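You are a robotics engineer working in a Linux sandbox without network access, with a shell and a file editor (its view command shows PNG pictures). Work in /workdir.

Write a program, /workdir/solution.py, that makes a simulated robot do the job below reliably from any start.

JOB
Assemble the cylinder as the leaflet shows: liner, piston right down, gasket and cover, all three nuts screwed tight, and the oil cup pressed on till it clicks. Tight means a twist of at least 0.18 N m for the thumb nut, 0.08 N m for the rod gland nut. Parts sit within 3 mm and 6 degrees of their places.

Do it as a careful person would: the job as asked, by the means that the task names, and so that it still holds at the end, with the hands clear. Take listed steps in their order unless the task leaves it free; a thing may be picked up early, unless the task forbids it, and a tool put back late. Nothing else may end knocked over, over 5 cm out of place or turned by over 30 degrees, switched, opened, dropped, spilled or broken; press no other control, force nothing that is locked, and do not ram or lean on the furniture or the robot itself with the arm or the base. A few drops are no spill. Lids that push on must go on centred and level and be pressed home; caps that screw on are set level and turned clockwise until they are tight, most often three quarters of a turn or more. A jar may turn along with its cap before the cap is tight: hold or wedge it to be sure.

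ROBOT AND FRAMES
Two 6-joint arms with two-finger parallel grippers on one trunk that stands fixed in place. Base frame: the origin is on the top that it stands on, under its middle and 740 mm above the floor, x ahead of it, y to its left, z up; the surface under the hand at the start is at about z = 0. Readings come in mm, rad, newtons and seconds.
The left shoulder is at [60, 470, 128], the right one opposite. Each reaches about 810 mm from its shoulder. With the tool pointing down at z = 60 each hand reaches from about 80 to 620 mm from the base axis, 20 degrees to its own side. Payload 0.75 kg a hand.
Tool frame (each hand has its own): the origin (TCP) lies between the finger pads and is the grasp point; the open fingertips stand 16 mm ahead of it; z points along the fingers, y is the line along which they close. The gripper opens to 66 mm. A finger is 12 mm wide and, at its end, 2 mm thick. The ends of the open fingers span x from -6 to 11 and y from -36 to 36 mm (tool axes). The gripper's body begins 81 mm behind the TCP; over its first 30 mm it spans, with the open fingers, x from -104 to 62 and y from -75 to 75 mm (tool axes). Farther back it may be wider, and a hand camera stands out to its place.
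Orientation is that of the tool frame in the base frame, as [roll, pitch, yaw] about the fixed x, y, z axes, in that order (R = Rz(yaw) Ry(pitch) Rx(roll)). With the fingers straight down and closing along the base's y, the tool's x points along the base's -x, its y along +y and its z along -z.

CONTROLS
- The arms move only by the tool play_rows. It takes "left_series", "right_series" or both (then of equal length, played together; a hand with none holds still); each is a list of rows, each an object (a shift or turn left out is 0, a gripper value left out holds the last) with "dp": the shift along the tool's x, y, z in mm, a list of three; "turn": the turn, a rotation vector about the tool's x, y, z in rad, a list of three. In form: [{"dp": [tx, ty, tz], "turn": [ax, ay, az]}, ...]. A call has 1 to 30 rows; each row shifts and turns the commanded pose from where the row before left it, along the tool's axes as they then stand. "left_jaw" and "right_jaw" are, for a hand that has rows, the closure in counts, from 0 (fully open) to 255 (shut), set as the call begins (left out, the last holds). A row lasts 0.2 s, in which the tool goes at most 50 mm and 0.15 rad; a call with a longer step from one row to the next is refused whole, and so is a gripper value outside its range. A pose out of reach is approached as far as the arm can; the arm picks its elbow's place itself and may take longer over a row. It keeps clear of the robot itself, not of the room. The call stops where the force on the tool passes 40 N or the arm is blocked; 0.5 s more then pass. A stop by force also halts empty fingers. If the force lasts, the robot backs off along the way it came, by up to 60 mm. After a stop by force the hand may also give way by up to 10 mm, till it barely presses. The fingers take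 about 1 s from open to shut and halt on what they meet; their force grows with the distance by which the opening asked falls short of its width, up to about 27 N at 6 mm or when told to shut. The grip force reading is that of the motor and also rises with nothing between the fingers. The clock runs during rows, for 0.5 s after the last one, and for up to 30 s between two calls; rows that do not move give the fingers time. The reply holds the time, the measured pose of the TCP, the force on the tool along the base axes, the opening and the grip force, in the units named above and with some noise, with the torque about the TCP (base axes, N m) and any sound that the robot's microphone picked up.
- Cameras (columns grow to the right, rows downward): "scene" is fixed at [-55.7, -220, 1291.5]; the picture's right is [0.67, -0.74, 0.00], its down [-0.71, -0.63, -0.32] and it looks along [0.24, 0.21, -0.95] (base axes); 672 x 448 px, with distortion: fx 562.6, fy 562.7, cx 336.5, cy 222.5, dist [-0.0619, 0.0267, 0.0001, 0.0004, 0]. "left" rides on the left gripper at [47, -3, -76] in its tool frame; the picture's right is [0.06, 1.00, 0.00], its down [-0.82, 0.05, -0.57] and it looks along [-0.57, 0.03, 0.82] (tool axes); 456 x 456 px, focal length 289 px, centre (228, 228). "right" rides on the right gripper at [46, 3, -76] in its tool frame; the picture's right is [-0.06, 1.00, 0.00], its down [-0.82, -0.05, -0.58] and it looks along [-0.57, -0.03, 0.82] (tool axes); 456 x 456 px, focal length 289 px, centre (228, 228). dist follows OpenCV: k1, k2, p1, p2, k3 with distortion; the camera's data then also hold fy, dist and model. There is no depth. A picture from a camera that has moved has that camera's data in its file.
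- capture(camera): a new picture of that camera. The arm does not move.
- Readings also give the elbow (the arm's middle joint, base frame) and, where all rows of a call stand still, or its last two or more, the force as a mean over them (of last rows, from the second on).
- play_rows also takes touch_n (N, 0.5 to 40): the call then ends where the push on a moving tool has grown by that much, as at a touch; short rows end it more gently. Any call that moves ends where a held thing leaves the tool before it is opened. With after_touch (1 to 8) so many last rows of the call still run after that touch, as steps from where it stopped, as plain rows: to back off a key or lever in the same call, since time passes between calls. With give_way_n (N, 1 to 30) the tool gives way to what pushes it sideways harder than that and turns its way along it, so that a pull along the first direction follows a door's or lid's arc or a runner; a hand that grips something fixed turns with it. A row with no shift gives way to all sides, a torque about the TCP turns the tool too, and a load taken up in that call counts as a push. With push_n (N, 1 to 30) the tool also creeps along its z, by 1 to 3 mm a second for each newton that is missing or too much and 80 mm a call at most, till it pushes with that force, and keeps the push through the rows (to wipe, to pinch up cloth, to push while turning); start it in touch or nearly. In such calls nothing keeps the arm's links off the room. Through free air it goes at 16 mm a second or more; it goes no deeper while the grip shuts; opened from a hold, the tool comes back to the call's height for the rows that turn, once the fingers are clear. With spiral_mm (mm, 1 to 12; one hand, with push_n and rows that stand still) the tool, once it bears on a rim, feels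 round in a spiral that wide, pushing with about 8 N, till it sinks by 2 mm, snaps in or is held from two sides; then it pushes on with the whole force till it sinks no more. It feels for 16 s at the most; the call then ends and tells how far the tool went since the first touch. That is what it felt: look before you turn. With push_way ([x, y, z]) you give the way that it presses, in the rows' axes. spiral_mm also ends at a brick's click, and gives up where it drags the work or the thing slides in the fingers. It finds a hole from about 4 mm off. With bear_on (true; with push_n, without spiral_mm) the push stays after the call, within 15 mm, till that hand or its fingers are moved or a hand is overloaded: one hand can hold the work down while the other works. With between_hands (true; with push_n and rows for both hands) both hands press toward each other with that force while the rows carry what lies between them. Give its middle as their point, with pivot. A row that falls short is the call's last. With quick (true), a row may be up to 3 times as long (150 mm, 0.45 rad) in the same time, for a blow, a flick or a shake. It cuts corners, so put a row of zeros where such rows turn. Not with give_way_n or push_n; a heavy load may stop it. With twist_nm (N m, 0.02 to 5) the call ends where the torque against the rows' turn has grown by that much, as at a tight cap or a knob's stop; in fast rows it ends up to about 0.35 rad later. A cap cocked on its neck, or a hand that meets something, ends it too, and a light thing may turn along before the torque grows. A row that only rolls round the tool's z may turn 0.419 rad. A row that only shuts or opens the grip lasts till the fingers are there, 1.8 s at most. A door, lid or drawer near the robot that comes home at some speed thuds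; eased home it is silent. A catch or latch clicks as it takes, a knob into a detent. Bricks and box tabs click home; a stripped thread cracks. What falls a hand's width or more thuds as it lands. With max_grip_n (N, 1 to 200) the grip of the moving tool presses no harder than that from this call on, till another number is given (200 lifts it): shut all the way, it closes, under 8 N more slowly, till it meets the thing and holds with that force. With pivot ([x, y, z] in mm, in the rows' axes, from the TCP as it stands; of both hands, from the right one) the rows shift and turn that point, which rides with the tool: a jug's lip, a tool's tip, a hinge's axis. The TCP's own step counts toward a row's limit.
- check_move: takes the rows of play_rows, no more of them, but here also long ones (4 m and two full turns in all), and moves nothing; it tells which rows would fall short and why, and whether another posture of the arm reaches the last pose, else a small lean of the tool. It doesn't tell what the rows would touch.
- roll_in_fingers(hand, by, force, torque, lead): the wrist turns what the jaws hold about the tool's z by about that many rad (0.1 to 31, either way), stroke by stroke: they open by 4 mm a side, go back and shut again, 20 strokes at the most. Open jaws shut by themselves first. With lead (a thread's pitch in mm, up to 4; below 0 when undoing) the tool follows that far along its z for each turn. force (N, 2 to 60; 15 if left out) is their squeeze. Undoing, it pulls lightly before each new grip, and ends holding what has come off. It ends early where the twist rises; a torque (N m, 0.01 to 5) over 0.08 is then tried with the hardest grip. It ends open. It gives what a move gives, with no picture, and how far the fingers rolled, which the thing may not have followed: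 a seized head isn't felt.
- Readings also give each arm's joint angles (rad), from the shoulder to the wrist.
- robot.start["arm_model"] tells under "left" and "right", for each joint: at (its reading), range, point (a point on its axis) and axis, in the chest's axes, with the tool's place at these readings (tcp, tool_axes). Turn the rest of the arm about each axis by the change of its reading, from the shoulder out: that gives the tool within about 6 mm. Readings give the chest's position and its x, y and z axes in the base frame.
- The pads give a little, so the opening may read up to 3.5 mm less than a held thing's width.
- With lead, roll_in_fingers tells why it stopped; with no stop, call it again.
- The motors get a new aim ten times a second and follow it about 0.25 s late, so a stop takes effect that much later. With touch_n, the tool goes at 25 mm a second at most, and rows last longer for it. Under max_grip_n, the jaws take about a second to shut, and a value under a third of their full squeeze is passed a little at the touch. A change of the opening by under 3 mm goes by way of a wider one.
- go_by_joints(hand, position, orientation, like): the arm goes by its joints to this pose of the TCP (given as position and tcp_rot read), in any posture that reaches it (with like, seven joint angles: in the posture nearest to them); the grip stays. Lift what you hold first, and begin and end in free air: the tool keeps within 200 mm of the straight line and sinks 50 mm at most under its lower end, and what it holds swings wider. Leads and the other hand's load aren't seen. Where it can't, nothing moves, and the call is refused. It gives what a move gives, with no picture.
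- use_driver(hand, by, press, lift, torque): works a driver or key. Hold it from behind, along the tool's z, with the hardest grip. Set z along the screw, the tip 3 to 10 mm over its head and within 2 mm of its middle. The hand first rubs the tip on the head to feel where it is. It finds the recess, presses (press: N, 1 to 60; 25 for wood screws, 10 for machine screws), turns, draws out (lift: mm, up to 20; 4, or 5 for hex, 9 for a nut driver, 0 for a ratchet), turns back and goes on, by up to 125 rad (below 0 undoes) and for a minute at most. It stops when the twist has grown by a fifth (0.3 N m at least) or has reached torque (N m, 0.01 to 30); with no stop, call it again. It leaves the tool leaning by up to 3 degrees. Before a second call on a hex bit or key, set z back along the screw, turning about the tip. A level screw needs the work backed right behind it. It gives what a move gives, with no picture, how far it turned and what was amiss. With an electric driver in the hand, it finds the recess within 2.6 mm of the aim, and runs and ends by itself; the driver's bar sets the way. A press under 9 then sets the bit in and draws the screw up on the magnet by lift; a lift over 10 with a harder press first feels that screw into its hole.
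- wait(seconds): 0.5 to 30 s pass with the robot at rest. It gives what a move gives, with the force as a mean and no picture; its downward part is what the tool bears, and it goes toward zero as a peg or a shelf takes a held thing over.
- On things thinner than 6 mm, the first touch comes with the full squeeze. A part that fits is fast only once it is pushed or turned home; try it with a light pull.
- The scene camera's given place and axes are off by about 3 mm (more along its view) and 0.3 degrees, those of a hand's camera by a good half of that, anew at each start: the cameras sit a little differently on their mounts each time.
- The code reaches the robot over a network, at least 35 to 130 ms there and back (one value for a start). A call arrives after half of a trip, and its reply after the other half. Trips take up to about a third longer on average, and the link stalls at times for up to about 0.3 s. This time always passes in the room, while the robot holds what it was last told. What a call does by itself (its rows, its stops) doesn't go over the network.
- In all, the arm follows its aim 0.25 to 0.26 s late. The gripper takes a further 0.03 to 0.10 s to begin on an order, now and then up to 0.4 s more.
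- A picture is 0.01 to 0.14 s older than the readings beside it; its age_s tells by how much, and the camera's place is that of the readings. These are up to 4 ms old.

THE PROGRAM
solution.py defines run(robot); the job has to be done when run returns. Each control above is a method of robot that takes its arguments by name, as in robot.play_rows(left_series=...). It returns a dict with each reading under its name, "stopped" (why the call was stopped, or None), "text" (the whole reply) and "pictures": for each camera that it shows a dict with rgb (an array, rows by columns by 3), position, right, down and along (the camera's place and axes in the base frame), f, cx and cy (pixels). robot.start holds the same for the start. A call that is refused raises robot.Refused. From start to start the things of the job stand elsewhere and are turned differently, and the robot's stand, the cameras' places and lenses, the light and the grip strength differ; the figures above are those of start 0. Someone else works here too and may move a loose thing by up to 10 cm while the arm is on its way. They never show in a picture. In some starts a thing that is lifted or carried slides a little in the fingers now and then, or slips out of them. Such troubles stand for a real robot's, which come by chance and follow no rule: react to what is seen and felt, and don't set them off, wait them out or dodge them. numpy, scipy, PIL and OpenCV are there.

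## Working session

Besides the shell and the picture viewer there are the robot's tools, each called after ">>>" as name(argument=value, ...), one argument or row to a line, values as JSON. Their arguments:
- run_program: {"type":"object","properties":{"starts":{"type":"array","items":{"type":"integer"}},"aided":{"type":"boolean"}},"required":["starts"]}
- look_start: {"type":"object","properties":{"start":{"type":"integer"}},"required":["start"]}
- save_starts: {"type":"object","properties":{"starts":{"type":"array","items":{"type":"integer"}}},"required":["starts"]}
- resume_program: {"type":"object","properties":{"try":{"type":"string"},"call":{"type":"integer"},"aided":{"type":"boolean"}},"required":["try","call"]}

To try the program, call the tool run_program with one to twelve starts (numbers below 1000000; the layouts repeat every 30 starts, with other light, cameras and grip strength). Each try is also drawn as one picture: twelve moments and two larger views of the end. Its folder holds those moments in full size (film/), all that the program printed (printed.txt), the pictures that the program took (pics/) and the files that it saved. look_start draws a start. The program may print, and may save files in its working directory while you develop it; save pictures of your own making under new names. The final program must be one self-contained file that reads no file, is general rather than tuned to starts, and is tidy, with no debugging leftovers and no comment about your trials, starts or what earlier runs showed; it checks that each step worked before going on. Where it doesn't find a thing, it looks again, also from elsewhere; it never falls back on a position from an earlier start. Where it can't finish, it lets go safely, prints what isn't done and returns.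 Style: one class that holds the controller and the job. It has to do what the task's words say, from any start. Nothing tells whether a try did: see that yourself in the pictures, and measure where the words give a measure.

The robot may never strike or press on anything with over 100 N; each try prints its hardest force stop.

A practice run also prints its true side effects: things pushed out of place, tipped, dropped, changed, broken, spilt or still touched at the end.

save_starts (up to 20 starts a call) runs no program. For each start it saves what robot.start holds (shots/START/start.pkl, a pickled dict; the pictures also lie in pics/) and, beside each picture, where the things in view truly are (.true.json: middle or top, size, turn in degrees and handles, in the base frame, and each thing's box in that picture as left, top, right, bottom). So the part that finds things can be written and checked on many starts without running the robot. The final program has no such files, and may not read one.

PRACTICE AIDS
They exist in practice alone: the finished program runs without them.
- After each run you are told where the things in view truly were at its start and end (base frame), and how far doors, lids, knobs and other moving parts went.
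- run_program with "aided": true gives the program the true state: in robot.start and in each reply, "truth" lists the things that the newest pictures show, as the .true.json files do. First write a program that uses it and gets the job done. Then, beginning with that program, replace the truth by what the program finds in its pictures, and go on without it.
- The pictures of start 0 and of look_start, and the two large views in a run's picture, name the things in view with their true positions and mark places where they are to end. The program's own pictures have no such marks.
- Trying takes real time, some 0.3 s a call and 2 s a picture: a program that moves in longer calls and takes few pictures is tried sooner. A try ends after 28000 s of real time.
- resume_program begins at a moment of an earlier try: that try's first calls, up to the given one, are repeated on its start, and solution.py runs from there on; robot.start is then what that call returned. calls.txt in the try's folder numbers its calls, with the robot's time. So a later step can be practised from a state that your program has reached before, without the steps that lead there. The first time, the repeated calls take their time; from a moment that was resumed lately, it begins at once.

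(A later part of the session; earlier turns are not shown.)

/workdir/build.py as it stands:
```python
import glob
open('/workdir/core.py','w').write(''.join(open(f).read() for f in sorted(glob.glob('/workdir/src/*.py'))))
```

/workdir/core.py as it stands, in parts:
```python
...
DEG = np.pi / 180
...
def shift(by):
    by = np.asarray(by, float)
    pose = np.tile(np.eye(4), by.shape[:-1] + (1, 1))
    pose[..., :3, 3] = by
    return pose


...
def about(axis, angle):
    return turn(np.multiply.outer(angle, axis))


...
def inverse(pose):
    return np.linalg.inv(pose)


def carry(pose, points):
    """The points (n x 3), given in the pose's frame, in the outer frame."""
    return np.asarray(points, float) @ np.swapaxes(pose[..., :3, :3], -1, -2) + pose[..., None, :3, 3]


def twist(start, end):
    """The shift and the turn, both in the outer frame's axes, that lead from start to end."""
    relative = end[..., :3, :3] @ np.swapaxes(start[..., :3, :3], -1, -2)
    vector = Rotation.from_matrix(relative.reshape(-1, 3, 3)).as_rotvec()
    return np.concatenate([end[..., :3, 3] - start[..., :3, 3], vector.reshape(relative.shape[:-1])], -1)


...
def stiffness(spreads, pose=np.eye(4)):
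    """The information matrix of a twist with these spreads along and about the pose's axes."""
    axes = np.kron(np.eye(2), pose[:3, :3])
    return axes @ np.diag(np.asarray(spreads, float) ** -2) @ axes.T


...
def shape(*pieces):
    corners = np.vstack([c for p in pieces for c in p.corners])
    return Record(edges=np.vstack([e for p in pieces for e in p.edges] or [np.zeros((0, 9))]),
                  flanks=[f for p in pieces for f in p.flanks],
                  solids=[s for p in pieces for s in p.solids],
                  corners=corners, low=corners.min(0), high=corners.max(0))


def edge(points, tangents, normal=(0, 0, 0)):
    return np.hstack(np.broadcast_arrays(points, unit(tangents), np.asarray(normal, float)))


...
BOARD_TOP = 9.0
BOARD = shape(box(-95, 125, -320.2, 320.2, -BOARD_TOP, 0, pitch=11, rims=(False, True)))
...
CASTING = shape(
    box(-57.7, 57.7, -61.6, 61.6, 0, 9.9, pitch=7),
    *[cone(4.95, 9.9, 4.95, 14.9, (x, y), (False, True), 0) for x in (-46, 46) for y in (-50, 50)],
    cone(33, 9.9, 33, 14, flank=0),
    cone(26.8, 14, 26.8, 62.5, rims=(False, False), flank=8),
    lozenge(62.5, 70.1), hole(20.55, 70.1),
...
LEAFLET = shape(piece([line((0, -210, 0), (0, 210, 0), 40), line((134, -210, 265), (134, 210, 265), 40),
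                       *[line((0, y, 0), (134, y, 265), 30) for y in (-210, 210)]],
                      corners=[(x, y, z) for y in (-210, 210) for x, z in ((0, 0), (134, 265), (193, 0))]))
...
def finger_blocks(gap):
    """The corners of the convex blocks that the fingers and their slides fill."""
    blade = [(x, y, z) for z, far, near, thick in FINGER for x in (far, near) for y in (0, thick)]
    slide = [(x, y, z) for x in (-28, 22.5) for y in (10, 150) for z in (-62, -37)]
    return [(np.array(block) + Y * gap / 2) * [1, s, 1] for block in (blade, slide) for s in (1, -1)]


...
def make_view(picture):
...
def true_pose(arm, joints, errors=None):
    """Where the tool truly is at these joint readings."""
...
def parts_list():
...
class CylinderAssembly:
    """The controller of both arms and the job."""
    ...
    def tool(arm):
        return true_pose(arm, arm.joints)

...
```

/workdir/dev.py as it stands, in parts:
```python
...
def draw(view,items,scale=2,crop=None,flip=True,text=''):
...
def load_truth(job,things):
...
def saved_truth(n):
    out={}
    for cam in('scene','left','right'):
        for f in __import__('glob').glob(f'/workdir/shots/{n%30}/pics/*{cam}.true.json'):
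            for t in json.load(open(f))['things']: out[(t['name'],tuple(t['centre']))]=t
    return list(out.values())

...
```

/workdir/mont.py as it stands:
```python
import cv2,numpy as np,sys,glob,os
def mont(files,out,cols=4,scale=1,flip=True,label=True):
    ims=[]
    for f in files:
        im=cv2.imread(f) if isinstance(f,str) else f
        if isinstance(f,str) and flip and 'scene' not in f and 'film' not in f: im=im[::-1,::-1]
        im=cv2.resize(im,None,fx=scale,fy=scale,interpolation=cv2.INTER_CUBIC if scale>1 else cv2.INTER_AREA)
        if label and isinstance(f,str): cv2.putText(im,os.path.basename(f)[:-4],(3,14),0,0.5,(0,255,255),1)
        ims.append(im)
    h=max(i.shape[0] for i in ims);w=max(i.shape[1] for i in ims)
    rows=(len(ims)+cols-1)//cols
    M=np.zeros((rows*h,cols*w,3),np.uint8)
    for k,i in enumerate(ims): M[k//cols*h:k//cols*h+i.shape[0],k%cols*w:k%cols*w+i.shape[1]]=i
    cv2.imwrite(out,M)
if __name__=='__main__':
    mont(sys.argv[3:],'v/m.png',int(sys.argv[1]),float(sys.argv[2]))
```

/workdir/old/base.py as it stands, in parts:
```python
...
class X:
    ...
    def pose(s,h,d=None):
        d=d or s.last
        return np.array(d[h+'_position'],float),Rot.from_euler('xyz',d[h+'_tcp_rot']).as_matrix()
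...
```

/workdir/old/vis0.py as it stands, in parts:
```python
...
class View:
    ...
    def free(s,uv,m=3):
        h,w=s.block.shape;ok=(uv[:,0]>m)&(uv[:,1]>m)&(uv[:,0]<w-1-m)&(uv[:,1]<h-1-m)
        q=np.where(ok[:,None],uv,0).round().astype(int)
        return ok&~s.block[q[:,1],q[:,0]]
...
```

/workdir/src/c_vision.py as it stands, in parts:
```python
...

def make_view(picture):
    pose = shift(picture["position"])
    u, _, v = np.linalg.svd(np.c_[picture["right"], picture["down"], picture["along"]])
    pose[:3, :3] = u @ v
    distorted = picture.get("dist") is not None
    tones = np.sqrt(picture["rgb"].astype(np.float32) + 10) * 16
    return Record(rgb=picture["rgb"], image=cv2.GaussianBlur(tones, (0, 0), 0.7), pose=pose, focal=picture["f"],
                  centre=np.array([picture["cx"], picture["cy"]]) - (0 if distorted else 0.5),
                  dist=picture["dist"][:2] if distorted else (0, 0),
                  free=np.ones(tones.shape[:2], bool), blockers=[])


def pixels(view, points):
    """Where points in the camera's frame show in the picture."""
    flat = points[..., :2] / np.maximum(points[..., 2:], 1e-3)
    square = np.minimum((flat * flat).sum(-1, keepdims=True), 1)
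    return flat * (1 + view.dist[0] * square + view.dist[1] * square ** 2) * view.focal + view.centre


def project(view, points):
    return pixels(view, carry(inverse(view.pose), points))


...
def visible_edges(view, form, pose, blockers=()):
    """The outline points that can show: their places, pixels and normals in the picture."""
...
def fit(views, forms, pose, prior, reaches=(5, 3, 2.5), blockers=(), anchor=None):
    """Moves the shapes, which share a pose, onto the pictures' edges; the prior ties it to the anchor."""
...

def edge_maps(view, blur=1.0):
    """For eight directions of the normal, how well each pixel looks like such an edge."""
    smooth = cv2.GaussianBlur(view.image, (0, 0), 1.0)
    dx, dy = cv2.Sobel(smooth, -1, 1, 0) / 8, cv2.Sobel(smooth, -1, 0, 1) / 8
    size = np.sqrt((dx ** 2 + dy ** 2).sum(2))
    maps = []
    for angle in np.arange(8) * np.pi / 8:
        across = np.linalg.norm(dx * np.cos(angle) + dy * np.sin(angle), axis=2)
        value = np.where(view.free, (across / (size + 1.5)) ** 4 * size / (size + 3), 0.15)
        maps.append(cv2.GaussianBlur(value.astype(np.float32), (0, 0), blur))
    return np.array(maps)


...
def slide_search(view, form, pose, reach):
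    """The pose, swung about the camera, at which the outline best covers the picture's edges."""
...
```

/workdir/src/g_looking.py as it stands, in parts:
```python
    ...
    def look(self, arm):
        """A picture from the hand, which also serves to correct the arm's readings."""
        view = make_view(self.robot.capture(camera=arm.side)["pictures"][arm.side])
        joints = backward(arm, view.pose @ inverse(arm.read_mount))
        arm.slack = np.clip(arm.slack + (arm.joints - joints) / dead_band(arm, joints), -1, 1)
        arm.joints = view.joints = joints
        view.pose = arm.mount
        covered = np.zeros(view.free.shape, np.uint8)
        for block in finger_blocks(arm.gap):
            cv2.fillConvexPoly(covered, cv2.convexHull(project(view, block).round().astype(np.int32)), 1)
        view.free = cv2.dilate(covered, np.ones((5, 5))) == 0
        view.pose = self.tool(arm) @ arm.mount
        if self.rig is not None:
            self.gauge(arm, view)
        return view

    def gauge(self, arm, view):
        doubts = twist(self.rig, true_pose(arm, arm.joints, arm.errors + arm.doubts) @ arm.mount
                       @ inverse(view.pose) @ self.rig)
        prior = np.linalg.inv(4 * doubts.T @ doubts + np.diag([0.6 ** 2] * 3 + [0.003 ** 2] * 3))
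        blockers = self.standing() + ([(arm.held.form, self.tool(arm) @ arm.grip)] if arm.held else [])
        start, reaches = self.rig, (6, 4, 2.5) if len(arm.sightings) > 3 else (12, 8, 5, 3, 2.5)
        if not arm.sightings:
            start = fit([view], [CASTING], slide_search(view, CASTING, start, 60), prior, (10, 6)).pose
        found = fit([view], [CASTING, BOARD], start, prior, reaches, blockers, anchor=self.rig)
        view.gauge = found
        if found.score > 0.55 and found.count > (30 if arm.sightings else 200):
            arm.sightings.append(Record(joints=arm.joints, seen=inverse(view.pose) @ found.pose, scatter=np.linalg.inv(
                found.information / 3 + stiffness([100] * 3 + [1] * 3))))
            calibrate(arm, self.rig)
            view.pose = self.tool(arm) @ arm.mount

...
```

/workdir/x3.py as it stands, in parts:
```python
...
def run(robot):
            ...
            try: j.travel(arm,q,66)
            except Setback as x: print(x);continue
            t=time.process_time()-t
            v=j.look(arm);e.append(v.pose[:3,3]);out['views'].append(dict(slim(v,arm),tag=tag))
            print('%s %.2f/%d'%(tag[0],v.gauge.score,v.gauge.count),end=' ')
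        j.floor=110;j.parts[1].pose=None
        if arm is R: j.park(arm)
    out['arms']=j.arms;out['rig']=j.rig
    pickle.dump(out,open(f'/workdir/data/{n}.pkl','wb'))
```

>>> run_program(
  starts=[10,12,16,19,21,22,23,24,27,28],
  aided=true,
)

```text
start 10: the program ran to its end; ended at 84 s after 37 calls; force stops 0; side effects: none; picture: runs/022_start10/film.png
truly, at the start (base frame, mm): cylinder liner middle [140.0, 155.0, 37.0], turned -88.0 degrees; piston middle [255.0, 159.0, 59.0], turned 41.0 degrees; cover gasket middle [145.0, 265.0, 22.0], turned -90.0 degrees; cylinder cover middle [327.0, 312.0, 19.0], turned 11.0 degrees; thumb nut middle [171.0, -98.0, 22.0], turned -108.0 degrees; thumb nut middle [151.0, -212.0, 22.0], turned 76.0 degrees; rod gland nut middle [321.0, -105.0, 12.0], turned -38.0 degrees; oil cup middle [344.0, -168.0, 17.0], turned 143.0 degrees; leaflet middle [460.0, -58.0, 133.0], turned -93.0 degrees; cylinder casting middle [185.0, 20.0, 53.0], turned -90.0 degrees; cylinder board middle [200.0, 20.0, 11.0], turned -90.0 degrees
truly, at the end (base frame, mm): cylinder liner middle [140.0, 155.0, 37.0], turned -88.0 degrees; piston middle [255.0, 159.0, 59.0], turned 41.0 degrees; cover gasket middle [145.0, 265.0, 22.0], turned -90.0 degrees; cylinder cover middle [327.0, 312.0, 19.0], turned 11.0 degrees; thumb nut middle [171.0, -98.0, 22.0], turned -108.0 degrees; thumb nut middle [151.0, -212.0, 22.0], turned 76.0 degrees; rod gland nut middle [321.0, -105.0, 12.0], turned -38.0 degrees; oil cup middle [344.0, -168.0, 17.0], turned 143.0 degrees; cylinder board middle [200.0, 20.0, 11.0], turned -90.0 degrees; cylinder casting middle [185.0, 20.0, 53.0], turned -90.0 degrees; leaflet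 middle [460.0, -58.0, 133.0], turned -93.0 degrees
s 0.87/413 s 0.85/349 s 0.85/360 s 0.84/232 s 0.89/464 g 0.88/39 g 0.87/35 o 0.92/17 o 0.88/19 s 0.82/412 s 0.83/342 s 0.79/351 s 0.80/214 s 0.80/465 c 0.72/16 c 0.80/413

start 12: the program ran to its end; ended at 60 s after 24 calls; force stops 0; side effects: none; picture: runs/022_start12/film.png
truly, at the start (base frame, mm): cylinder liner middle [216.0, 113.0, 37.0], turned -89.0 degrees; piston middle [336.0, 90.0, 59.0], turned 21.0 degrees; cover gasket middle [195.0, 265.0, 22.0], turned -90.0 degrees; cylinder cover middle [290.0, 306.0, 22.0], turned -105.0 degrees; thumb nut middle [190.0, -115.0, 22.0], turned -90.0 degrees; thumb nut middle [216.0, -164.0, 22.0], turned 158.0 degrees; rod gland nut middle [296.0, -81.0, 17.0], turned -105.0 degrees; oil cup middle [312.0, -159.0, 25.0], turned -52.0 degrees; cylinder casting middle [235.0, 20.0, 53.0], turned -90.0 degrees; cylinder board middle [250.0, 20.0, 11.0], turned -90.0 degrees; leaflet middle [491.0, 121.0, 133.0], turned -86.0 degrees
truly, at the end (base frame, mm): cylinder liner middle [216.0, 113.0, 37.0], turned -89.0 degrees; piston middle [336.0, 90.0, 59.0], turned 21.0 degrees; cover gasket middle [195.0, 265.0, 22.0], turned -90.0 degrees; cylinder cover middle [290.0, 306.0, 22.0], turned -105.0 degrees; thumb nut middle [190.0, -115.0, 22.0], turned -90.0 degrees; thumb nut middle [216.0, -164.0, 22.0], turned 158.0 degrees; rod gland nut middle [296.0, -81.0, 17.0], turned -105.0 degrees; oil cup middle [312.0, -159.0, 25.0], turned -52.0 degrees; leaflet middle [491.0, 121.0, 133.0], turned -86.0 degrees; cylinder casting middle [235.0, 20.0, 53.0], turned -90.0 degrees; cylinder board middle [250.0, 20.0, 11.0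], turned -90.0 degrees
s 0.82/414 s 0.82/363 s 0.83/351 s 0.81/223 s 0.85/462 s 0.84/403 s 0.84/363 s 0.87/358 s 0.79/188 s 0.84/507

start 16: the program ran to its end; ended at 67 s after 28 calls; force stops 0; side effects: none; picture: runs/022_start16/film.png
truly, at the start (base frame, mm): cylinder liner middle [213.0, 121.0, 37.0], turned 47.0 degrees; piston middle [312.0, 128.0, 59.0], turned 74.0 degrees; cover gasket middle [195.0, 265.0, 22.0], turned -90.0 degrees; cylinder cover middle [287.0, 326.0, 22.0], turned -82.0 degrees; thumb nut middle [212.0, -86.0, 22.0], turned -76.0 degrees; thumb nut middle [231.0, -158.0, 22.0], turned 49.0 degrees; rod gland nut middle [325.0, -115.0, 17.0], turned 130.0 degrees; oil cup middle [381.0, -155.0, 9.0], turned -95.0 degrees; leaflet middle [505.0, 32.0, 133.0], turned -93.0 degrees; cylinder casting middle [235.0, 20.0, 53.0], turned -90.0 degrees; cylinder board middle [250.0, 20.0, 11.0], turned -90.0 degrees
truly, at the end (base frame, mm): cylinder liner middle [213.0, 121.0, 37.0], turned 47.0 degrees; piston middle [312.0, 128.0, 59.0], turned 74.0 degrees; cover gasket middle [195.0, 265.0, 22.0], turned -90.0 degrees; cylinder cover middle [287.0, 326.0, 22.0], turned -82.0 degrees; thumb nut middle [212.0, -86.0, 22.0], turned -76.0 degrees; thumb nut middle [231.0, -158.0, 22.0], turned 49.0 degrees; rod gland nut middle [325.0, -115.0, 17.0], turned 130.0 degrees; oil cup middle [381.0, -155.0, 9.0], turned -95.0 degrees; cylinder casting middle [235.0, 20.0, 53.0], turned -90.0 degrees; leaflet middle [505.0, 32.0, 133.0], turned -93.0 degrees; cylinder board middle [250.0, 20.0, 11.0], turned -90.0 degrees
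s 0.85/424 s 0.86/362 s 0.87/353 s 0.88/189 s 0.88/507 o 0.86/20 o 0.85/20 s 0.82/419 s 0.84/362 s 0.85/356 s 0.79/194 s 0.81/508

start 19: the program ran to its end; ended at 54 s after 25 calls; force stops 0; side effects: none; picture: runs/022_start19/film.png
truly, at the start (base frame, mm): cylinder liner middle [243.0, 184.0, 37.0], turned 47.0 degrees; piston middle [320.0, 195.0, 59.0], turned 153.0 degrees; cover gasket middle [195.0, 315.0, 22.0], turned -90.0 degrees; cylinder cover middle [284.0, 339.0, 22.0], turned -102.0 degrees; thumb nut middle [190.0, -65.0, 22.0], turned -90.0 degrees; thumb nut middle [234.0, -92.0, 22.0], turned 162.0 degrees; rod gland nut middle [334.0, -9.0, 17.0], turned 171.0 degrees; oil cup middle [305.0, -132.0, 25.0], turned 146.0 degrees; leaflet middle [501.0, 150.0, 133.0], turned -94.0 degrees; cylinder casting middle [235.0, 70.0, 53.0], turned -90.0 degrees; cylinder board middle [250.0, 70.0, 11.0], turned -90.0 degrees
truly, at the end (base frame, mm): cylinder liner middle [243.0, 184.0, 37.0], turned 47.0 degrees; piston middle [320.0, 195.0, 59.0], turned 153.0 degrees; cover gasket middle [195.0, 315.0, 22.0], turned -90.0 degrees; cylinder cover middle [284.0, 339.0, 22.0], turned -102.0 degrees; thumb nut middle [190.0, -65.0, 22.0], turned -90.0 degrees; thumb nut middle [234.0, -92.0, 22.0], turned 162.0 degrees; rod gland nut middle [334.0, -9.0, 17.0], turned 171.0 degrees; oil cup middle [305.0, -132.0, 25.0], turned 146.0 degrees; leaflet middle [501.0, 150.0, 133.0], turned -94.0 degrees; cylinder casting middle [235.0, 70.0, 53.0], turned -90.0 degrees; cylinder board middle [250.0, 70.0, 11.0], turned -90.0 degrees
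s 0.83/435 s 0.80/365 s 0.85/376 s 0.80/233 s 0.85/507 s 0.85/414 s 0.87/378 s 0.82/368 s 0.84/195 s 0.84/507

start 21: the program ran to its end; ended at 75 s after 33 calls; force stops 0; side effects: none; picture: runs/022_start21/film.png
truly, at the start (base frame, mm): cylinder liner middle [225.0, 148.0, 37.0], turned -121.0 degrees; piston middle [416.0, 91.0, 38.0], turned -109.0 degrees; cover gasket middle [195.0, 265.0, 22.0], turned -90.0 degrees; cylinder cover middle [382.0, 302.0, 19.0], turned 40.0 degrees; thumb nut middle [237.0, -115.0, 22.0], turned 38.0 degrees; thumb nut middle [263.0, -200.0, 22.0], turned 36.0 degrees; rod gland nut middle [330.0, -97.0, 17.0], turned 51.0 degrees; oil cup middle [388.0, -46.0, 16.0], turned -3.0 degrees; cylinder casting middle [235.0, 20.0, 53.0], turned -90.0 degrees; cylinder board middle [250.0, 20.0, 11.0], turned -90.0 degrees; leaflet middle [525.0, 20.0, 133.0], turned -90.0 degrees
truly, at the end (base frame, mm): cylinder liner middle [225.0, 148.0, 37.0], turned -121.0 degrees; piston middle [416.0, 91.0, 38.0], turned -109.0 degrees; cover gasket middle [195.0, 265.0, 22.0], turned -90.0 degrees; cylinder cover middle [382.0, 302.0, 19.0], turned 40.0 degrees; thumb nut middle [237.0, -115.0, 22.0], turned 38.0 degrees; thumb nut middle [263.0, -200.0, 22.0], turned 36.0 degrees; rod gland nut middle [330.0, -97.0, 17.0], turned 51.0 degrees; oil cup middle [388.0, -46.0, 16.0], turned -3.0 degrees; cylinder board middle [250.0, 20.0, 11.0], turned -90.0 degrees; cylinder casting middle [235.0, 20.0, 53.0], turned -90.0 degrees; leaflet middle [525.0, 20.0, 133.0], turned -90.0 degrees
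s 0.85/416 s 0.85/361 s 0.88/363 s 0.84/264 s 0.83/191 s 0.86/403 s 0.85/363 s 0.87/337 s 0.87/209 s 0.86/508 p 0.92/40 p 0.90/18 c 0.70/16 c 0.73/24

start 22: the program ran to its end; ended at 65 s after 29 calls; force stops 0; side effects: none; picture: runs/022_start22/film.png
truly, at the start (base frame, mm): cylinder liner middle [190.0, 105.0, 37.0], turned -88.0 degrees; piston middle [410.0, 114.0, 41.0], turned 141.0 degrees; cover gasket middle [195.0, 215.0, 22.0], turned -90.0 degrees; cylinder cover middle [295.0, 215.0, 22.0], turned -92.0 degrees; thumb nut middle [206.0, -168.0, 22.0], turned -63.0 degrees; thumb nut middle [241.0, -243.0, 22.0], turned -152.0 degrees; rod gland nut middle [356.0, -136.0, 17.0], turned 44.0 degrees; oil cup middle [300.0, -233.0, 25.0], turned 44.0 degrees; cylinder casting middle [235.0, -30.0, 53.0], turned -90.0 degrees; cylinder board middle [250.0, -30.0, 11.0], turned -90.0 degrees; leaflet middle [511.0, -2.0, 133.0], turned -91.0 degrees
truly, at the end (base frame, mm): cylinder liner middle [190.0, 105.0, 37.0], turned -88.0 degrees; piston middle [410.0, 114.0, 41.0], turned 141.0 degrees; cover gasket middle [195.0, 215.0, 22.0], turned -90.0 degrees; cylinder cover middle [295.0, 215.0, 22.0], turned -92.0 degrees; thumb nut middle [206.0, -168.0, 22.0], turned -63.0 degrees; thumb nut middle [241.0, -243.0, 22.0], turned -152.0 degrees; rod gland nut middle [356.0, -136.0, 17.0], turned 44.0 degrees; oil cup middle [300.0, -233.0, 25.0], turned 44.0 degrees; leaflet middle [511.0, -2.0, 133.0], turned -91.0 degrees; cylinder casting middle [235.0, -30.0, 53.0], turned -90.0 degrees; cylinder board middle [250.0, -30.0, 11.0], turned -90.0 degrees
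s 0.83/426 s 0.80/364 s 0.81/338 s 0.81/221 s 0.83/464 s 0.86/404 s 0.84/364 s 0.86/372 s 0.84/222 s 0.84/132 p 0.86/25 p 0.89/16

start 23: the program ran to its end; ended at 76 s after 33 calls; force stops 0; side effects: none; picture: runs/022_start23/film.png
truly, at the start (base frame, mm): cylinder liner middle [204.0, 56.0, 37.0], turned 179.0 degrees; piston middle [341.0, 48.0, 50.0], turned 6.0 degrees; cover gasket middle [145.0, 165.0, 22.0], turned -90.0 degrees; cylinder cover middle [322.0, 184.0, 19.0], turned -79.0 degrees; thumb nut middle [202.0, -193.0, 22.0], turned 39.0 degrees; thumb nut middle [200.0, -365.0, 22.0], turned -102.0 degrees; rod gland nut middle [269.0, -242.0, 17.0], turned 148.0 degrees; oil cup middle [334.0, -286.0, 9.0], turned 83.0 degrees; cylinder casting middle [185.0, -80.0, 53.0], turned -90.0 degrees; leaflet middle [475.0, -80.0, 133.0], turned -90.0 degrees; cylinder board middle [200.0, -80.0, 11.0], turned -90.0 degrees
truly, at the end (base frame, mm): cylinder liner middle [204.0, 56.0, 37.0], turned 179.0 degrees; piston middle [341.0, 48.0, 50.0], turned 6.0 degrees; cover gasket middle [145.0, 165.0, 22.0], turned -90.0 degrees; cylinder cover middle [322.0, 184.0, 19.0], turned -79.0 degrees; thumb nut middle [202.0, -193.0, 22.0], turned 39.0 degrees; thumb nut middle [200.0, -365.0, 22.0], turned -102.0 degrees; rod gland nut middle [269.0, -242.0, 17.0], turned 148.0 degrees; oil cup middle [334.0, -286.0, 9.0], turned 83.0 degrees; leaflet middle [475.0, -80.0, 133.0], turned -90.0 degrees; cylinder board middle [200.0, -80.0, 11.0], turned -90.0 degrees; cylinder casting middle [185.0, -80.0, 53.0], turned -90.0 degrees
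s 0.87/407 s 0.86/362 s 0.88/338 s 0.88/195 s 0.87/507 o 0.87/18 o 0.86/406 s 0.86/415 s 0.83/366 s 0.86/383 s 0.82/229 s 0.83/467 c 0.63/22 c 0.81/441

start 24: the program ran to its end; ended at 71 s after 32 calls; force stops 0; side effects: none; picture: runs/022_start24/film.png
truly, at the start (base frame, mm): cylinder liner middle [138.0, 174.0, 37.0], turned -109.0 degrees; piston middle [303.0, 209.0, 59.0], turned -112.0 degrees; cover gasket middle [145.0, 315.0, 22.0], turned -90.0 degrees; cylinder cover middle [245.0, 370.0, 22.0], turned 168.0 degrees; thumb nut middle [179.0, -74.0, 22.0], turned 47.0 degrees; thumb nut middle [203.0, -150.0, 22.0], turned -58.0 degrees; rod gland nut middle [323.0, -61.0, 12.0], turned 172.0 degrees; oil cup middle [344.0, -146.0, 17.0], turned -15.0 degrees; leaflet middle [457.0, 58.0, 133.0], turned -91.0 degrees; cylinder casting middle [185.0, 70.0, 53.0], turned -90.0 degrees; cylinder board middle [200.0, 70.0, 11.0], turned -90.0 degrees
truly, at the end (base frame, mm): cylinder liner middle [138.0, 174.0, 37.0], turned -109.0 degrees; piston middle [303.0, 209.0, 59.0], turned -112.0 degrees; cover gasket middle [145.0, 315.0, 22.0], turned -90.0 degrees; cylinder cover middle [245.0, 370.0, 22.0], turned 168.0 degrees; thumb nut middle [179.0, -74.0, 22.0], turned 47.0 degrees; thumb nut middle [203.0, -150.0, 22.0], turned -58.0 degrees; rod gland nut middle [323.0, -61.0, 12.0], turned 172.0 degrees; oil cup middle [344.0, -146.0, 17.0], turned -15.0 degrees; cylinder casting middle [185.0, 70.0, 53.0], turned -90.0 degrees; cylinder board middle [200.0, 70.0, 11.0], turned -90.0 degrees; leaflet middle [457.0, 58.0, 133.0], turned -91.0 degrees
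s 0.83/404 s 0.84/382 s 0.82/364 s 0.82/244 s 0.84/466 g 0.88/35 g 0.84/29 o 0.88/15 o 0.84/21 s 0.86/402 s 0.86/365 s 0.88/351 s 0.83/207 s 0.84/508

start 27: the program ran to its end; ended at 50 s after 24 calls; force stops 0; side effects: none; picture: runs/022_start27/film.png
truly, at the start (base frame, mm): cylinder liner middle [213.0, 184.0, 37.0], turned -9.0 degrees; piston middle [334.0, 200.0, 59.0], turned 121.0 degrees; cover gasket middle [195.0, 315.0, 22.0], turned -90.0 degrees; cylinder cover middle [333.0, 293.0, 22.0], turned -124.0 degrees; thumb nut middle [235.0, -26.0, 22.0], turned 169.0 degrees; thumb nut middle [201.0, -169.0, 22.0], turned -78.0 degrees; rod gland nut middle [328.0, -93.0, 17.0], turned 179.0 degrees; oil cup middle [295.0, -221.0, 25.0], turned -131.0 degrees; leaflet middle [505.0, 119.0, 133.0], turned -92.0 degrees; cylinder casting middle [235.0, 70.0, 53.0], turned -90.0 degrees; cylinder board middle [250.0, 70.0, 11.0], turned -90.0 degrees
truly, at the end (base frame, mm): cylinder liner middle [213.0, 184.0, 37.0], turned -9.0 degrees; piston middle [334.0, 200.0, 59.0], turned 121.0 degrees; cover gasket middle [195.0, 315.0, 22.0], turned -90.0 degrees; cylinder cover middle [333.0, 293.0, 22.0], turned -124.0 degrees; thumb nut middle [235.0, -26.0, 22.0], turned 169.0 degrees; thumb nut middle [201.0, -169.0, 22.0], turned -78.0 degrees; rod gland nut middle [328.0, -93.0, 17.0], turned 179.0 degrees; oil cup middle [295.0, -221.0, 25.0], turned -131.0 degrees; leaflet middle [505.0, 119.0, 133.0], turned -92.0 degrees; cylinder casting middle [235.0, 70.0, 53.0], turned -90.0 degrees; cylinder board middle [250.0, 70.0, 11.0], turned -90.0 degrees
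s 0.81/393 s 0.80/363 s 0.84/373 s 0.79/209 s 0.80/483 s 0.80/407 s 0.84/385 s 0.78/369 s 0.80/198 s 0.79/508

start 28: the program ran to its end; ended at 87 s after 33 calls; force stops 0; side effects: none; picture: runs/022_start28/film.png
truly, at the start (base frame, mm): cylinder liner middle [205.0, 205.0, 37.0], turned 152.0 degrees; piston middle [413.0, 152.0, 36.0], turned -107.0 degrees; cover gasket middle [195.0, 315.0, 22.0], turned -90.0 degrees; cylinder cover middle [378.0, 296.0, 18.0], turned 82.0 degrees; thumb nut middle [220.0, -41.0, 22.0], turned -178.0 degrees; thumb nut middle [180.0, -179.0, 22.0], turned -19.0 degrees; rod gland nut middle [359.0, -106.0, 17.0], turned -30.0 degrees; oil cup middle [241.0, -199.0, 25.0], turned 95.0 degrees; cylinder casting middle [235.0, 70.0, 53.0], turned -90.0 degrees; cylinder board middle [250.0, 70.0, 11.0], turned -90.0 degrees; leaflet middle [525.0, 70.0, 133.0], turned -90.0 degrees
truly, at the end (base frame, mm): cylinder liner middle [205.0, 205.0, 37.0], turned 152.0 degrees; piston middle [413.0, 152.0, 36.0], turned -107.0 degrees; cover gasket middle [195.0, 315.0, 22.0], turned -90.0 degrees; cylinder cover middle [378.0, 296.0, 18.0], turned 82.0 degrees; thumb nut middle [220.0, -41.0, 22.0], turned -178.0 degrees; thumb nut middle [180.0, -179.0, 22.0], turned -19.0 degrees; rod gland nut middle [359.0, -106.0, 17.0], turned -30.0 degrees; oil cup middle [241.0, -199.0, 25.0], turned 95.0 degrees; leaflet middle [525.0, 70.0, 133.0], turned -90.0 degrees; cylinder board middle [250.0, 70.0, 11.0], turned -90.0 degrees; cylinder casting middle [235.0, 70.0, 53.0], turned -90.0 degrees
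s 0.83/413 s 0.81/364 s 0.85/369 s 0.82/214 s 0.85/466 s 0.83/407 s 0.86/347 s 0.81/355 s 0.84/198 s 0.84/507 p 0.88/55 p 0.91/21 c 0.77/19 c 0.81/426
```

```bash
cd /workdir
cat > off.py <<'E'
from dev import *
LAYOUTS=[0,1,2,3,4,5,6,7,8,9,10,12,16,19,21,22,23,24,27,28]
def load(n):
    d=pickle.load(open(f'/workdir/data/{n}.pkl','rb'));st=pickle.load(open(f'/workdir/shots/{n}/start.pkl','rb'))
    j=CylinderAssembly(Record(start=st));load_truth(j,saved_truth(n));j.rig=d['rig'];j.arms=d['arms'];views=[]
    for v in d['views']:
        arm=j.arms[v['side']=='right'];pose=true_pose(arm,v['joints'])@arm.mount
        w=make_view(dict(rgb=v['rgb'],position=pose[:3,3],right=pose[:3,0],down=pose[:3,1],along=pose[:3,2],f=v['focal'],cx=v['centre'][0]+.5,cy=v['centre'][1]+.5))
        w.free=np.unpackbits(v['free'])[:456*456].reshape(456,456).astype(bool);w.tag=v['tag'];w.side=v['side'];w.joints=v['joints'];views.append(w)
    return j,views,d['scene']
def rigtruth(n):
    g=[t for t in saved_truth(n) if 'gasket' in t['name']][0]['centre'];return shift([g[0]+40,g[1]-245,9])
E
python3 - <<'E'
from off import *
import mont
ims=[]
for n in LAYOUTS:
    d=pickle.load(open(f'/workdir/data/{n}.pkl','rb'));im=d['scene']['rgb'][...,::-1].copy();cv2.putText(im,str(n),(5,25),0,.9,(0,0,255),2);ims.append(im)
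mont.mont(ims,'v/m.png',5,0.6)
E
```

```text
(no output)
```

View /workdir/v/m.png

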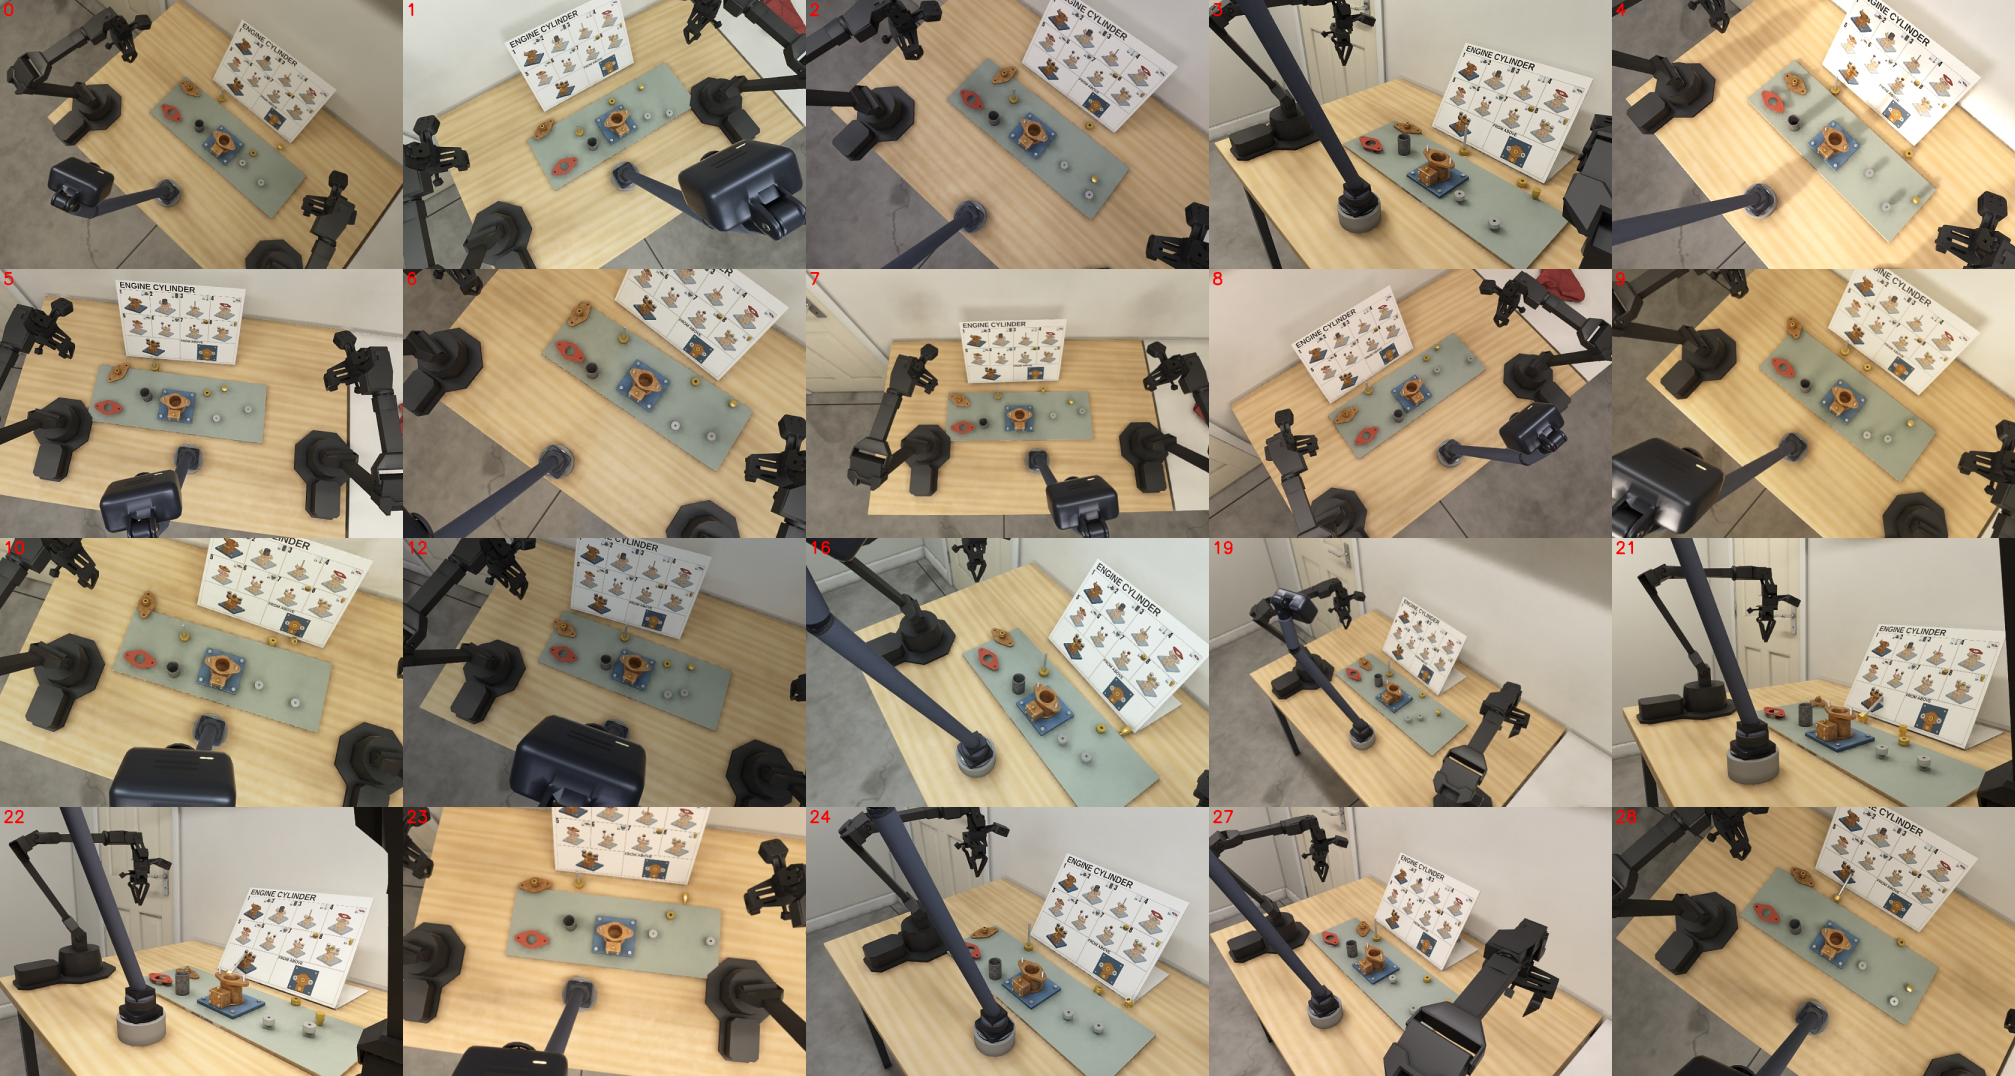

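```bash
cd /workdir && python3 - <<'E'
p='src/c_vision.py';s=open(p).read()
a=s.index("def edge_maps(")
s=s[:a]+'''def edge_maps(view):
    """For eight directions of the normal, how well each pixel looks like such an edge."""
    if view.maps is None:
        smooth = cv2.GaussianBlur(view.image, (0, 0), 0.7)
        dx, dy = cv2.Sobel(smooth, -1, 1, 0) / 8, cv2.Sobel(smooth, -1, 0, 1) / 8
        view.contrast = size = np.sqrt((dx ** 2 + dy ** 2).sum(2))
        maps = []
        for angle in np.arange(8) * np.pi / 8:
            across = np.linalg.norm(dx * np.cos(angle) + dy * np.sin(angle), axis=2)
            value = np.where(view.free, (across / (size + 1.5)) ** 4 * size / (size + 3), 0.15)
            maps.append(np.pad(cv2.GaussianBlur(value, (0, 0), 1.0), MARGIN, constant_values=0.15))
        view.maps = np.array(maps, np.float32)
    return view.maps


def level_point(view, spots, height):
    """The points at this height that show at these pixels; far off for pixels above the horizon."""
    flat = (np.asarray(spots) - view.centre) / view.focal
    flat = flat / (1 + view.dist[0] * (flat * flat).sum(-1, keepdims=True))
    rays = np.insert(flat, 2, 1, axis=-1) @ view.pose[:3, :3].T
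    return view.pose[:3, 3] + rays * (height - view.pose[2, 3]) / np.minimum(rays[..., 2:], -0.01)


def match(view, form, pose, reach):
    """Slides the outline across the picture; tells the best score and the pose, moved level, that has it."""
    points, spots, normals = visible_edges(view, form, pose)
    if len(spots) < 12:
        return 0.0, pose
    size = 2 * reach + 1
    windows = np.lib.stride_tricks.sliding_window_view(edge_maps(view), (size, size), (1, 2))
    column, row = spots.round().astype(int).T + MARGIN - reach
    bins = np.round(np.arctan2(normals[:, 1], normals[:, 0]) * 8 / np.pi).astype(int) % 8
    scores = windows[bins, row, column].sum(0) / (len(spots) + 10)
    by = np.array(np.unravel_index(scores.argmax(), scores.shape))[::-1] - reach
    middle = points.mean(0)
    return scores.max(), shift(level_point(view, project(view, [middle])[0] + by, middle[2]) - middle) @ pose


def silhouette(view, blocks):
    """The pixels that convex blocks cover, each given by its corners in the base frame."""
    covered = np.zeros(view.free.shape, np.uint8)
    for block in blocks:
        seen = carry(inverse(view.pose), block)
        front, behind = seen[seen[:, 2] > 5], seen[seen[:, 2] <= 5]
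        cuts = front[:, None] + (behind - front[:, None]) * ((front[:, 2:] - 5) / (front[:, 2:] - behind[:, 2]))[..., None]
        if len(front):
            spots = pixels(view, np.vstack([front, cuts.reshape(-1, 3)]))
            cv2.fillConvexPoly(covered, cv2.convexHull(spots.round().astype(np.int32)), 1)
    return covered


def peaks(values, count, radius):
    """The columns and rows of the highest places, no two of them close together."""
    values, found = values.astype(np.float32), []
    for _ in range(count):
        _, top, _, place = cv2.minMaxLoc(values)
        if top <= 0:
            break
        found.append(place)
        cv2.circle(values, place, radius, 0, -1)
    return np.array(found, int).reshape(-1, 2)


def top_view(view, values, height):
    """Samples a map of the picture on a level grid over the work area, 3 mm apart."""
    grid = np.stack(np.meshgrid(np.arange(0, 720, 3), np.arange(-480, 480, 3), height), -1)[:, :, 0]
    spots = project(view, grid.reshape(-1, 3)).reshape(*grid.shape[:2], 2).astype(np.float32)
    return grid, cv2.remap(values.astype(np.float32), spots, None, cv2.INTER_LINEAR)


def spot_casting(view):
    """Looks for the casting where the picture shows something like its blue foot plate."""
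    rgb = view.rgb.astype(float)
    grid, blue = top_view(view, np.clip((rgb[..., 2] - rgb[..., 0]) / (rgb.sum(2) + 60), -0.03, 0.12), 19)
    blobs = cv2.blur(blue, (39, 39)) - cv2.blur(blue, (71, 71))
    tries = [match(view, CASTING, shift([*grid[row, column, :2], BOARD_TOP]) @ about(Z, yaw), 20)
             for column, row in peaks(blobs, 3, 25) for yaw in np.arange(45) * 8 * DEG]
    fits = [fit([view], [CASTING, BOARD], fit([view], [CASTING], pose, LEVEL, (5, 3)).pose, LEVEL, (8, 5, 3, 2))
            for _, pose in sorted(tries, key=lambda t: -t[0])[:6]]
    return max(fits, key=lambda found: found.score * (found.count > 150), default=None)


def spot_leaflet(views, rig):
    """Looks for the leaflet beyond the board."""
    blockers = [(CASTING, rig)]
    tries = [match(views[0], LEAFLET, rig @ shift([ahead, aside, -BOARD_TOP]) @ about(Z, yaw * DEG), 22)
             for ahead in (160, 220, 280) for aside in (-160, -80, 0, 80, 160) for yaw in range(-21, 22, 2)]
    fits = [fit(views, [LEAFLET], pose, LEVEL, (8, 5, 3), blockers) for _, pose in sorted(tries, key=lambda t: -t[0])[:8]]
    return max(fits, key=lambda found: found.score)
'''
s=s.replace("blockers=[])","blockers=[], maps=None)")
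s=s.replace("def make_view(picture):",'''MARGIN = 64
LEVEL = stiffness([20, 20, 0.01, 1e-5, 1e-5, 0.2])


def make_view(picture):''')
open(p,'w').write(s)
p='src/g_looking.py';s=open(p).read()
s=s.replace("slide_search(view, CASTING, start, 60)","match(view, CASTING, start, 60)[1]")
a=s.index("        covered = np.zeros");b=s.index("        view.pose = self.tool(arm) @ arm.mount\n        if self.rig")
s=s[:a]+"        view.free = cv2.dilate(silhouette(view, finger_blocks(arm.gap)), np.ones((5, 5))) == 0\n"+s[b:]
open(p,'w').write(s)
E
python3 build.py; cat > t3.py <<'E'
from off import *
for n in range(30):
    st=pickle.load(open(f'/workdir/shots/{n}/start.pkl','rb'));j=Record(parts=parts_list(),rig=None,leaflet=None);load_truth(j,saved_truth(n))
    pics=[st['pictures']['scene']]+([pickle.load(open(f'/workdir/data/{n}.pkl','rb'))['scene']] if n in LAYOUTS else [])
    for k,pic in enumerate(pics):
        t=time.time();v=make_view(pic);f=spot_casting(v);t1=time.time()-t
        s='%2d %d %.2f %d %s %.1fs'%(n,k,f.score,f.count,tw(twist(rigtruth(n),f.pose)),t1)
        if k:
            t=time.time();g=spot_leaflet([v],f.pose);s+='  L %.2f %d %s %.1fs'%(g.score,g.count,tw(twist(j.leaflet,g.pose)),time.time()-t)
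        print(s.replace(' -0.00','').replace(' 0.00',''))
E
python3 t3.py
```

```text
 0 0 0.77 530 [-1.13 3.32 | -0.02] 2.4s
 0 1 0.82 529 [-0.98 3.36 | -0.06] 2.2s  L 0.75 140 [2.40 3.21 | -1.11] 0.8s
 1 0 0.82 525 [-2.20 -0.70 | 0.29] 2.3s
 1 1 0.83 525 [-2.24 -0.73 | 0.29] 2.3s  L 0.82 127 [1.48 0.87 | 0.35] 0.8s
 2 0 0.74 530 [0.88 1.95 | 0.35] 2.3s
 2 1 0.80 530 [0.84 1.98 | 0.33] 2.4s  L 0.73 127 [8.06 -0.49 | 2.26] 0.8s
 3 0 0.84 512 [-6.44 -6.77 | 0.14] 2.3s
 3 1 0.83 512 [-6.41 -6.81 | 0.14] 2.4s  L 0.83 140 [1.64 -5.04 | -0.48] 0.9s
 4 0 0.71 526 [-1.25 -2.27 | -0.05] 2.2s
 4 1 0.81 526 [-1.37 -2.52 | -0.06] 2.3s  L 0.68 127 [5.37 -4.90 | 2.40] 0.8s
 5 0 0.82 531 [2.03 -1.15 | 0.23] 2.1s
 5 1 0.82 531 [1.95 -1.20 | 0.25] 2.3s  L 0.74 140 [12.25 -3.91 | 2.26] 0.9s
 6 0 0.78 533 [1.70 -5.34 | 0.41] 2.3s
 6 1 0.81 533 [1.61 -5.23 | 0.38] 2.5s  L 0.76 96 [9.81 -8.87 | 2.66] 0.7s
 7 0 0.81 533 [2.79 0.65 | -0.21] 2.4s
 7 1 0.81 533 [2.87 0.63 | -0.21] 2.5s  L 0.77 140 [11.33 -4.18 | 2.09] 0.9s
 8 0 0.79 526 [-3.77 3.57 | -0.06] 2.5s
 8 1 0.84 526 [-3.85 3.39 | -0.12] 2.5s  L 0.78 140 [5.29 1.26 | 0.83] 1.0s
 9 0 0.80 533 [-3.03 -2.23 | 0.13] 2.5s
 9 1 0.80 533 [-3.00 -2.27 | 0.12] 2.2s  L 0.76 127 [0.03 -2.03 | 0.24] 0.9s
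10 0 0.82 517 [-1.40 -0.45 | -0.05] 2.3s
10 1 0.82 517 [-1.44 -0.45 | -0.04] 2.2s  L 0.74 112 [1.12 0.12 | -0.03] 0.8s
11 0 0.77 521 [10.60 3.53 | 0.19] 2.3s
12 0 0.82 538 [-2.92 -1.03 | 0.01] 2.7s
12 1 0.82 538 [-2.87 -1.04 | -0.03] 2.6s  L 0.74 117 [5.91 -4.21 | 2.17] 0.9s
13 0 0.83 538 [-7.53 -0.97 | -0.01] 2.4s
14 0 0.82 537 [-4.30 6.82 | 0.09] 2.6s
15 0 0.83 531 [-7.06 7.88 | 0.12] 2.4s
16 0 0.79 502 [-8.15 -4.01 | 0.27] 2.4s
16 1 0.38 491 [214.86 -79.66 | -1.08] 2.6s  L 0.54 64 [397.42 94.43 | -2.62] 0.8s
17 0 0.84 533 [4.61 1.46 | -0.11] 2.4s
18 0 0.81 507 [-2.45 6.95 | 0.52] 2.4s
19 0 0.83 516 [7.12 2.87 | -0.06] 2.5s
19 1 0.83 516 [7.12 2.90 | -0.07] 2.5s  L 0.77 140 [12.25 1.61 | -0.15] 0.9s
20 0 0.83 508 [-2.20 3.64 | -0.19] 2.4s
21 0 0.77 494 [-7.79 -3.48 | -0.11] 2.6s
21 1 0.77 494 [-7.75 -3.35 | -0.13] 2.5s  L 0.78 139 [-5.03 -4.55 | -1.77] 0.9s
22 0 0.79 498 [-8.06 3.50 | 0.23] 2.4s
22 1 0.79 498 [-8.02 3.55 | 0.22] 2.4s  L 0.48 126 [-45.62 -36.96 | 0.61] 0.9s
23 0 0.81 505 [0.03 2.72 | -0.20] 2.3s
23 1 0.81 505 [0.02 2.72 | -0.22] 2.5s  L 0.89 89 [1.99 2.48 | -0.09] 0.9s
24 0 0.38 495 [231.51 -100.93 | 1.53] 2.6s
24 1 0.39 495 [231.97 -100.65 | 1.94] 2.5s  L 0.46 129 [153.18 36.12 | -0.35] 0.9s
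25 0 0.82 538 [0.32 4.03 | 0.02] 2.4s
26 0 0.81 530 [5.05 0.57 | 0.10] 2.5s
27 0 0.80 523 [0.91 -2.92 | -0.04] 2.4s
27 1 0.79 523 [0.92 -2.77 | -0.17] 2.4s  L 0.71 140 [4.33 -4.69 | -0.01] 0.9s
28 0 0.82 533 [1.00 6.37 | 0.03] 2.5s
28 1 0.84 533 [1.03 6.38 | 0.04] 2.4s  L 0.78 122 [4.78 6.23 | -0.20] 0.9s
29 0 0.79 531 [-6.25 -1.32 | -0.32] 2.4s
```

```bash
cd /workdir && cat > t4.py <<'E'
from off import *
import mont
ims=[]
for n,k in((21,10),(21,3),(10,5),(5,3)):
    j,views,sc=load(n);ims.append(draw(views[k],[(LEAFLET,j.leaflet)],2))
for n in (22,5):
    j,views,sc=load(n);v=make_view(sc);f=spot_casting(v);v.pose=j.rig@inverse(f.pose)@v.pose
    ims.append(draw(v,[(LEAFLET,j.leaflet)],3,(j.leaflet[:3,3]+[60,0,100],150),flip=False))
mont.mont(ims,'v/m.png',3,0.8)
for n in (16,24):
    j,views,sc=load(n);view=make_view(sc);rgb=view.rgb.astype(float)
    grid, blue = top_view(view, np.clip((rgb[..., 2] - rgb[..., 0]) / (rgb.sum(2) + 60), -0.03, 0.12), 19)
    blobs = cv2.blur(blue, (39, 39)) - cv2.blur(blue, (71, 71))
    print(j.rig[:2,3],[(grid[r,c],round(float(blobs[r,c]),3)) for c,r in peaks(blobs,6,25)])
E
python3 t4.py
```

```text
[235.  20.] [(array([225, -63,  19]), 0.029), (array([ 0, 21, 19]), 0.024), (array([453, -69,  19]), 0.021), (array([189,  12,  19]), 0.021), (array([189, 111,  19]), 0.019), (array([288, -21,  19]), 0.014)]
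[185.  70.] [(array([180,  -3,  19]), 0.032), (array([411, -27,  19]), 0.025), (array([129, 420,  19]), 0.022), (array([177,  72,  19]), 0.017), (array([105, 159,  19]), 0.017), (array([105, 348,  19]), 0.017)]
```

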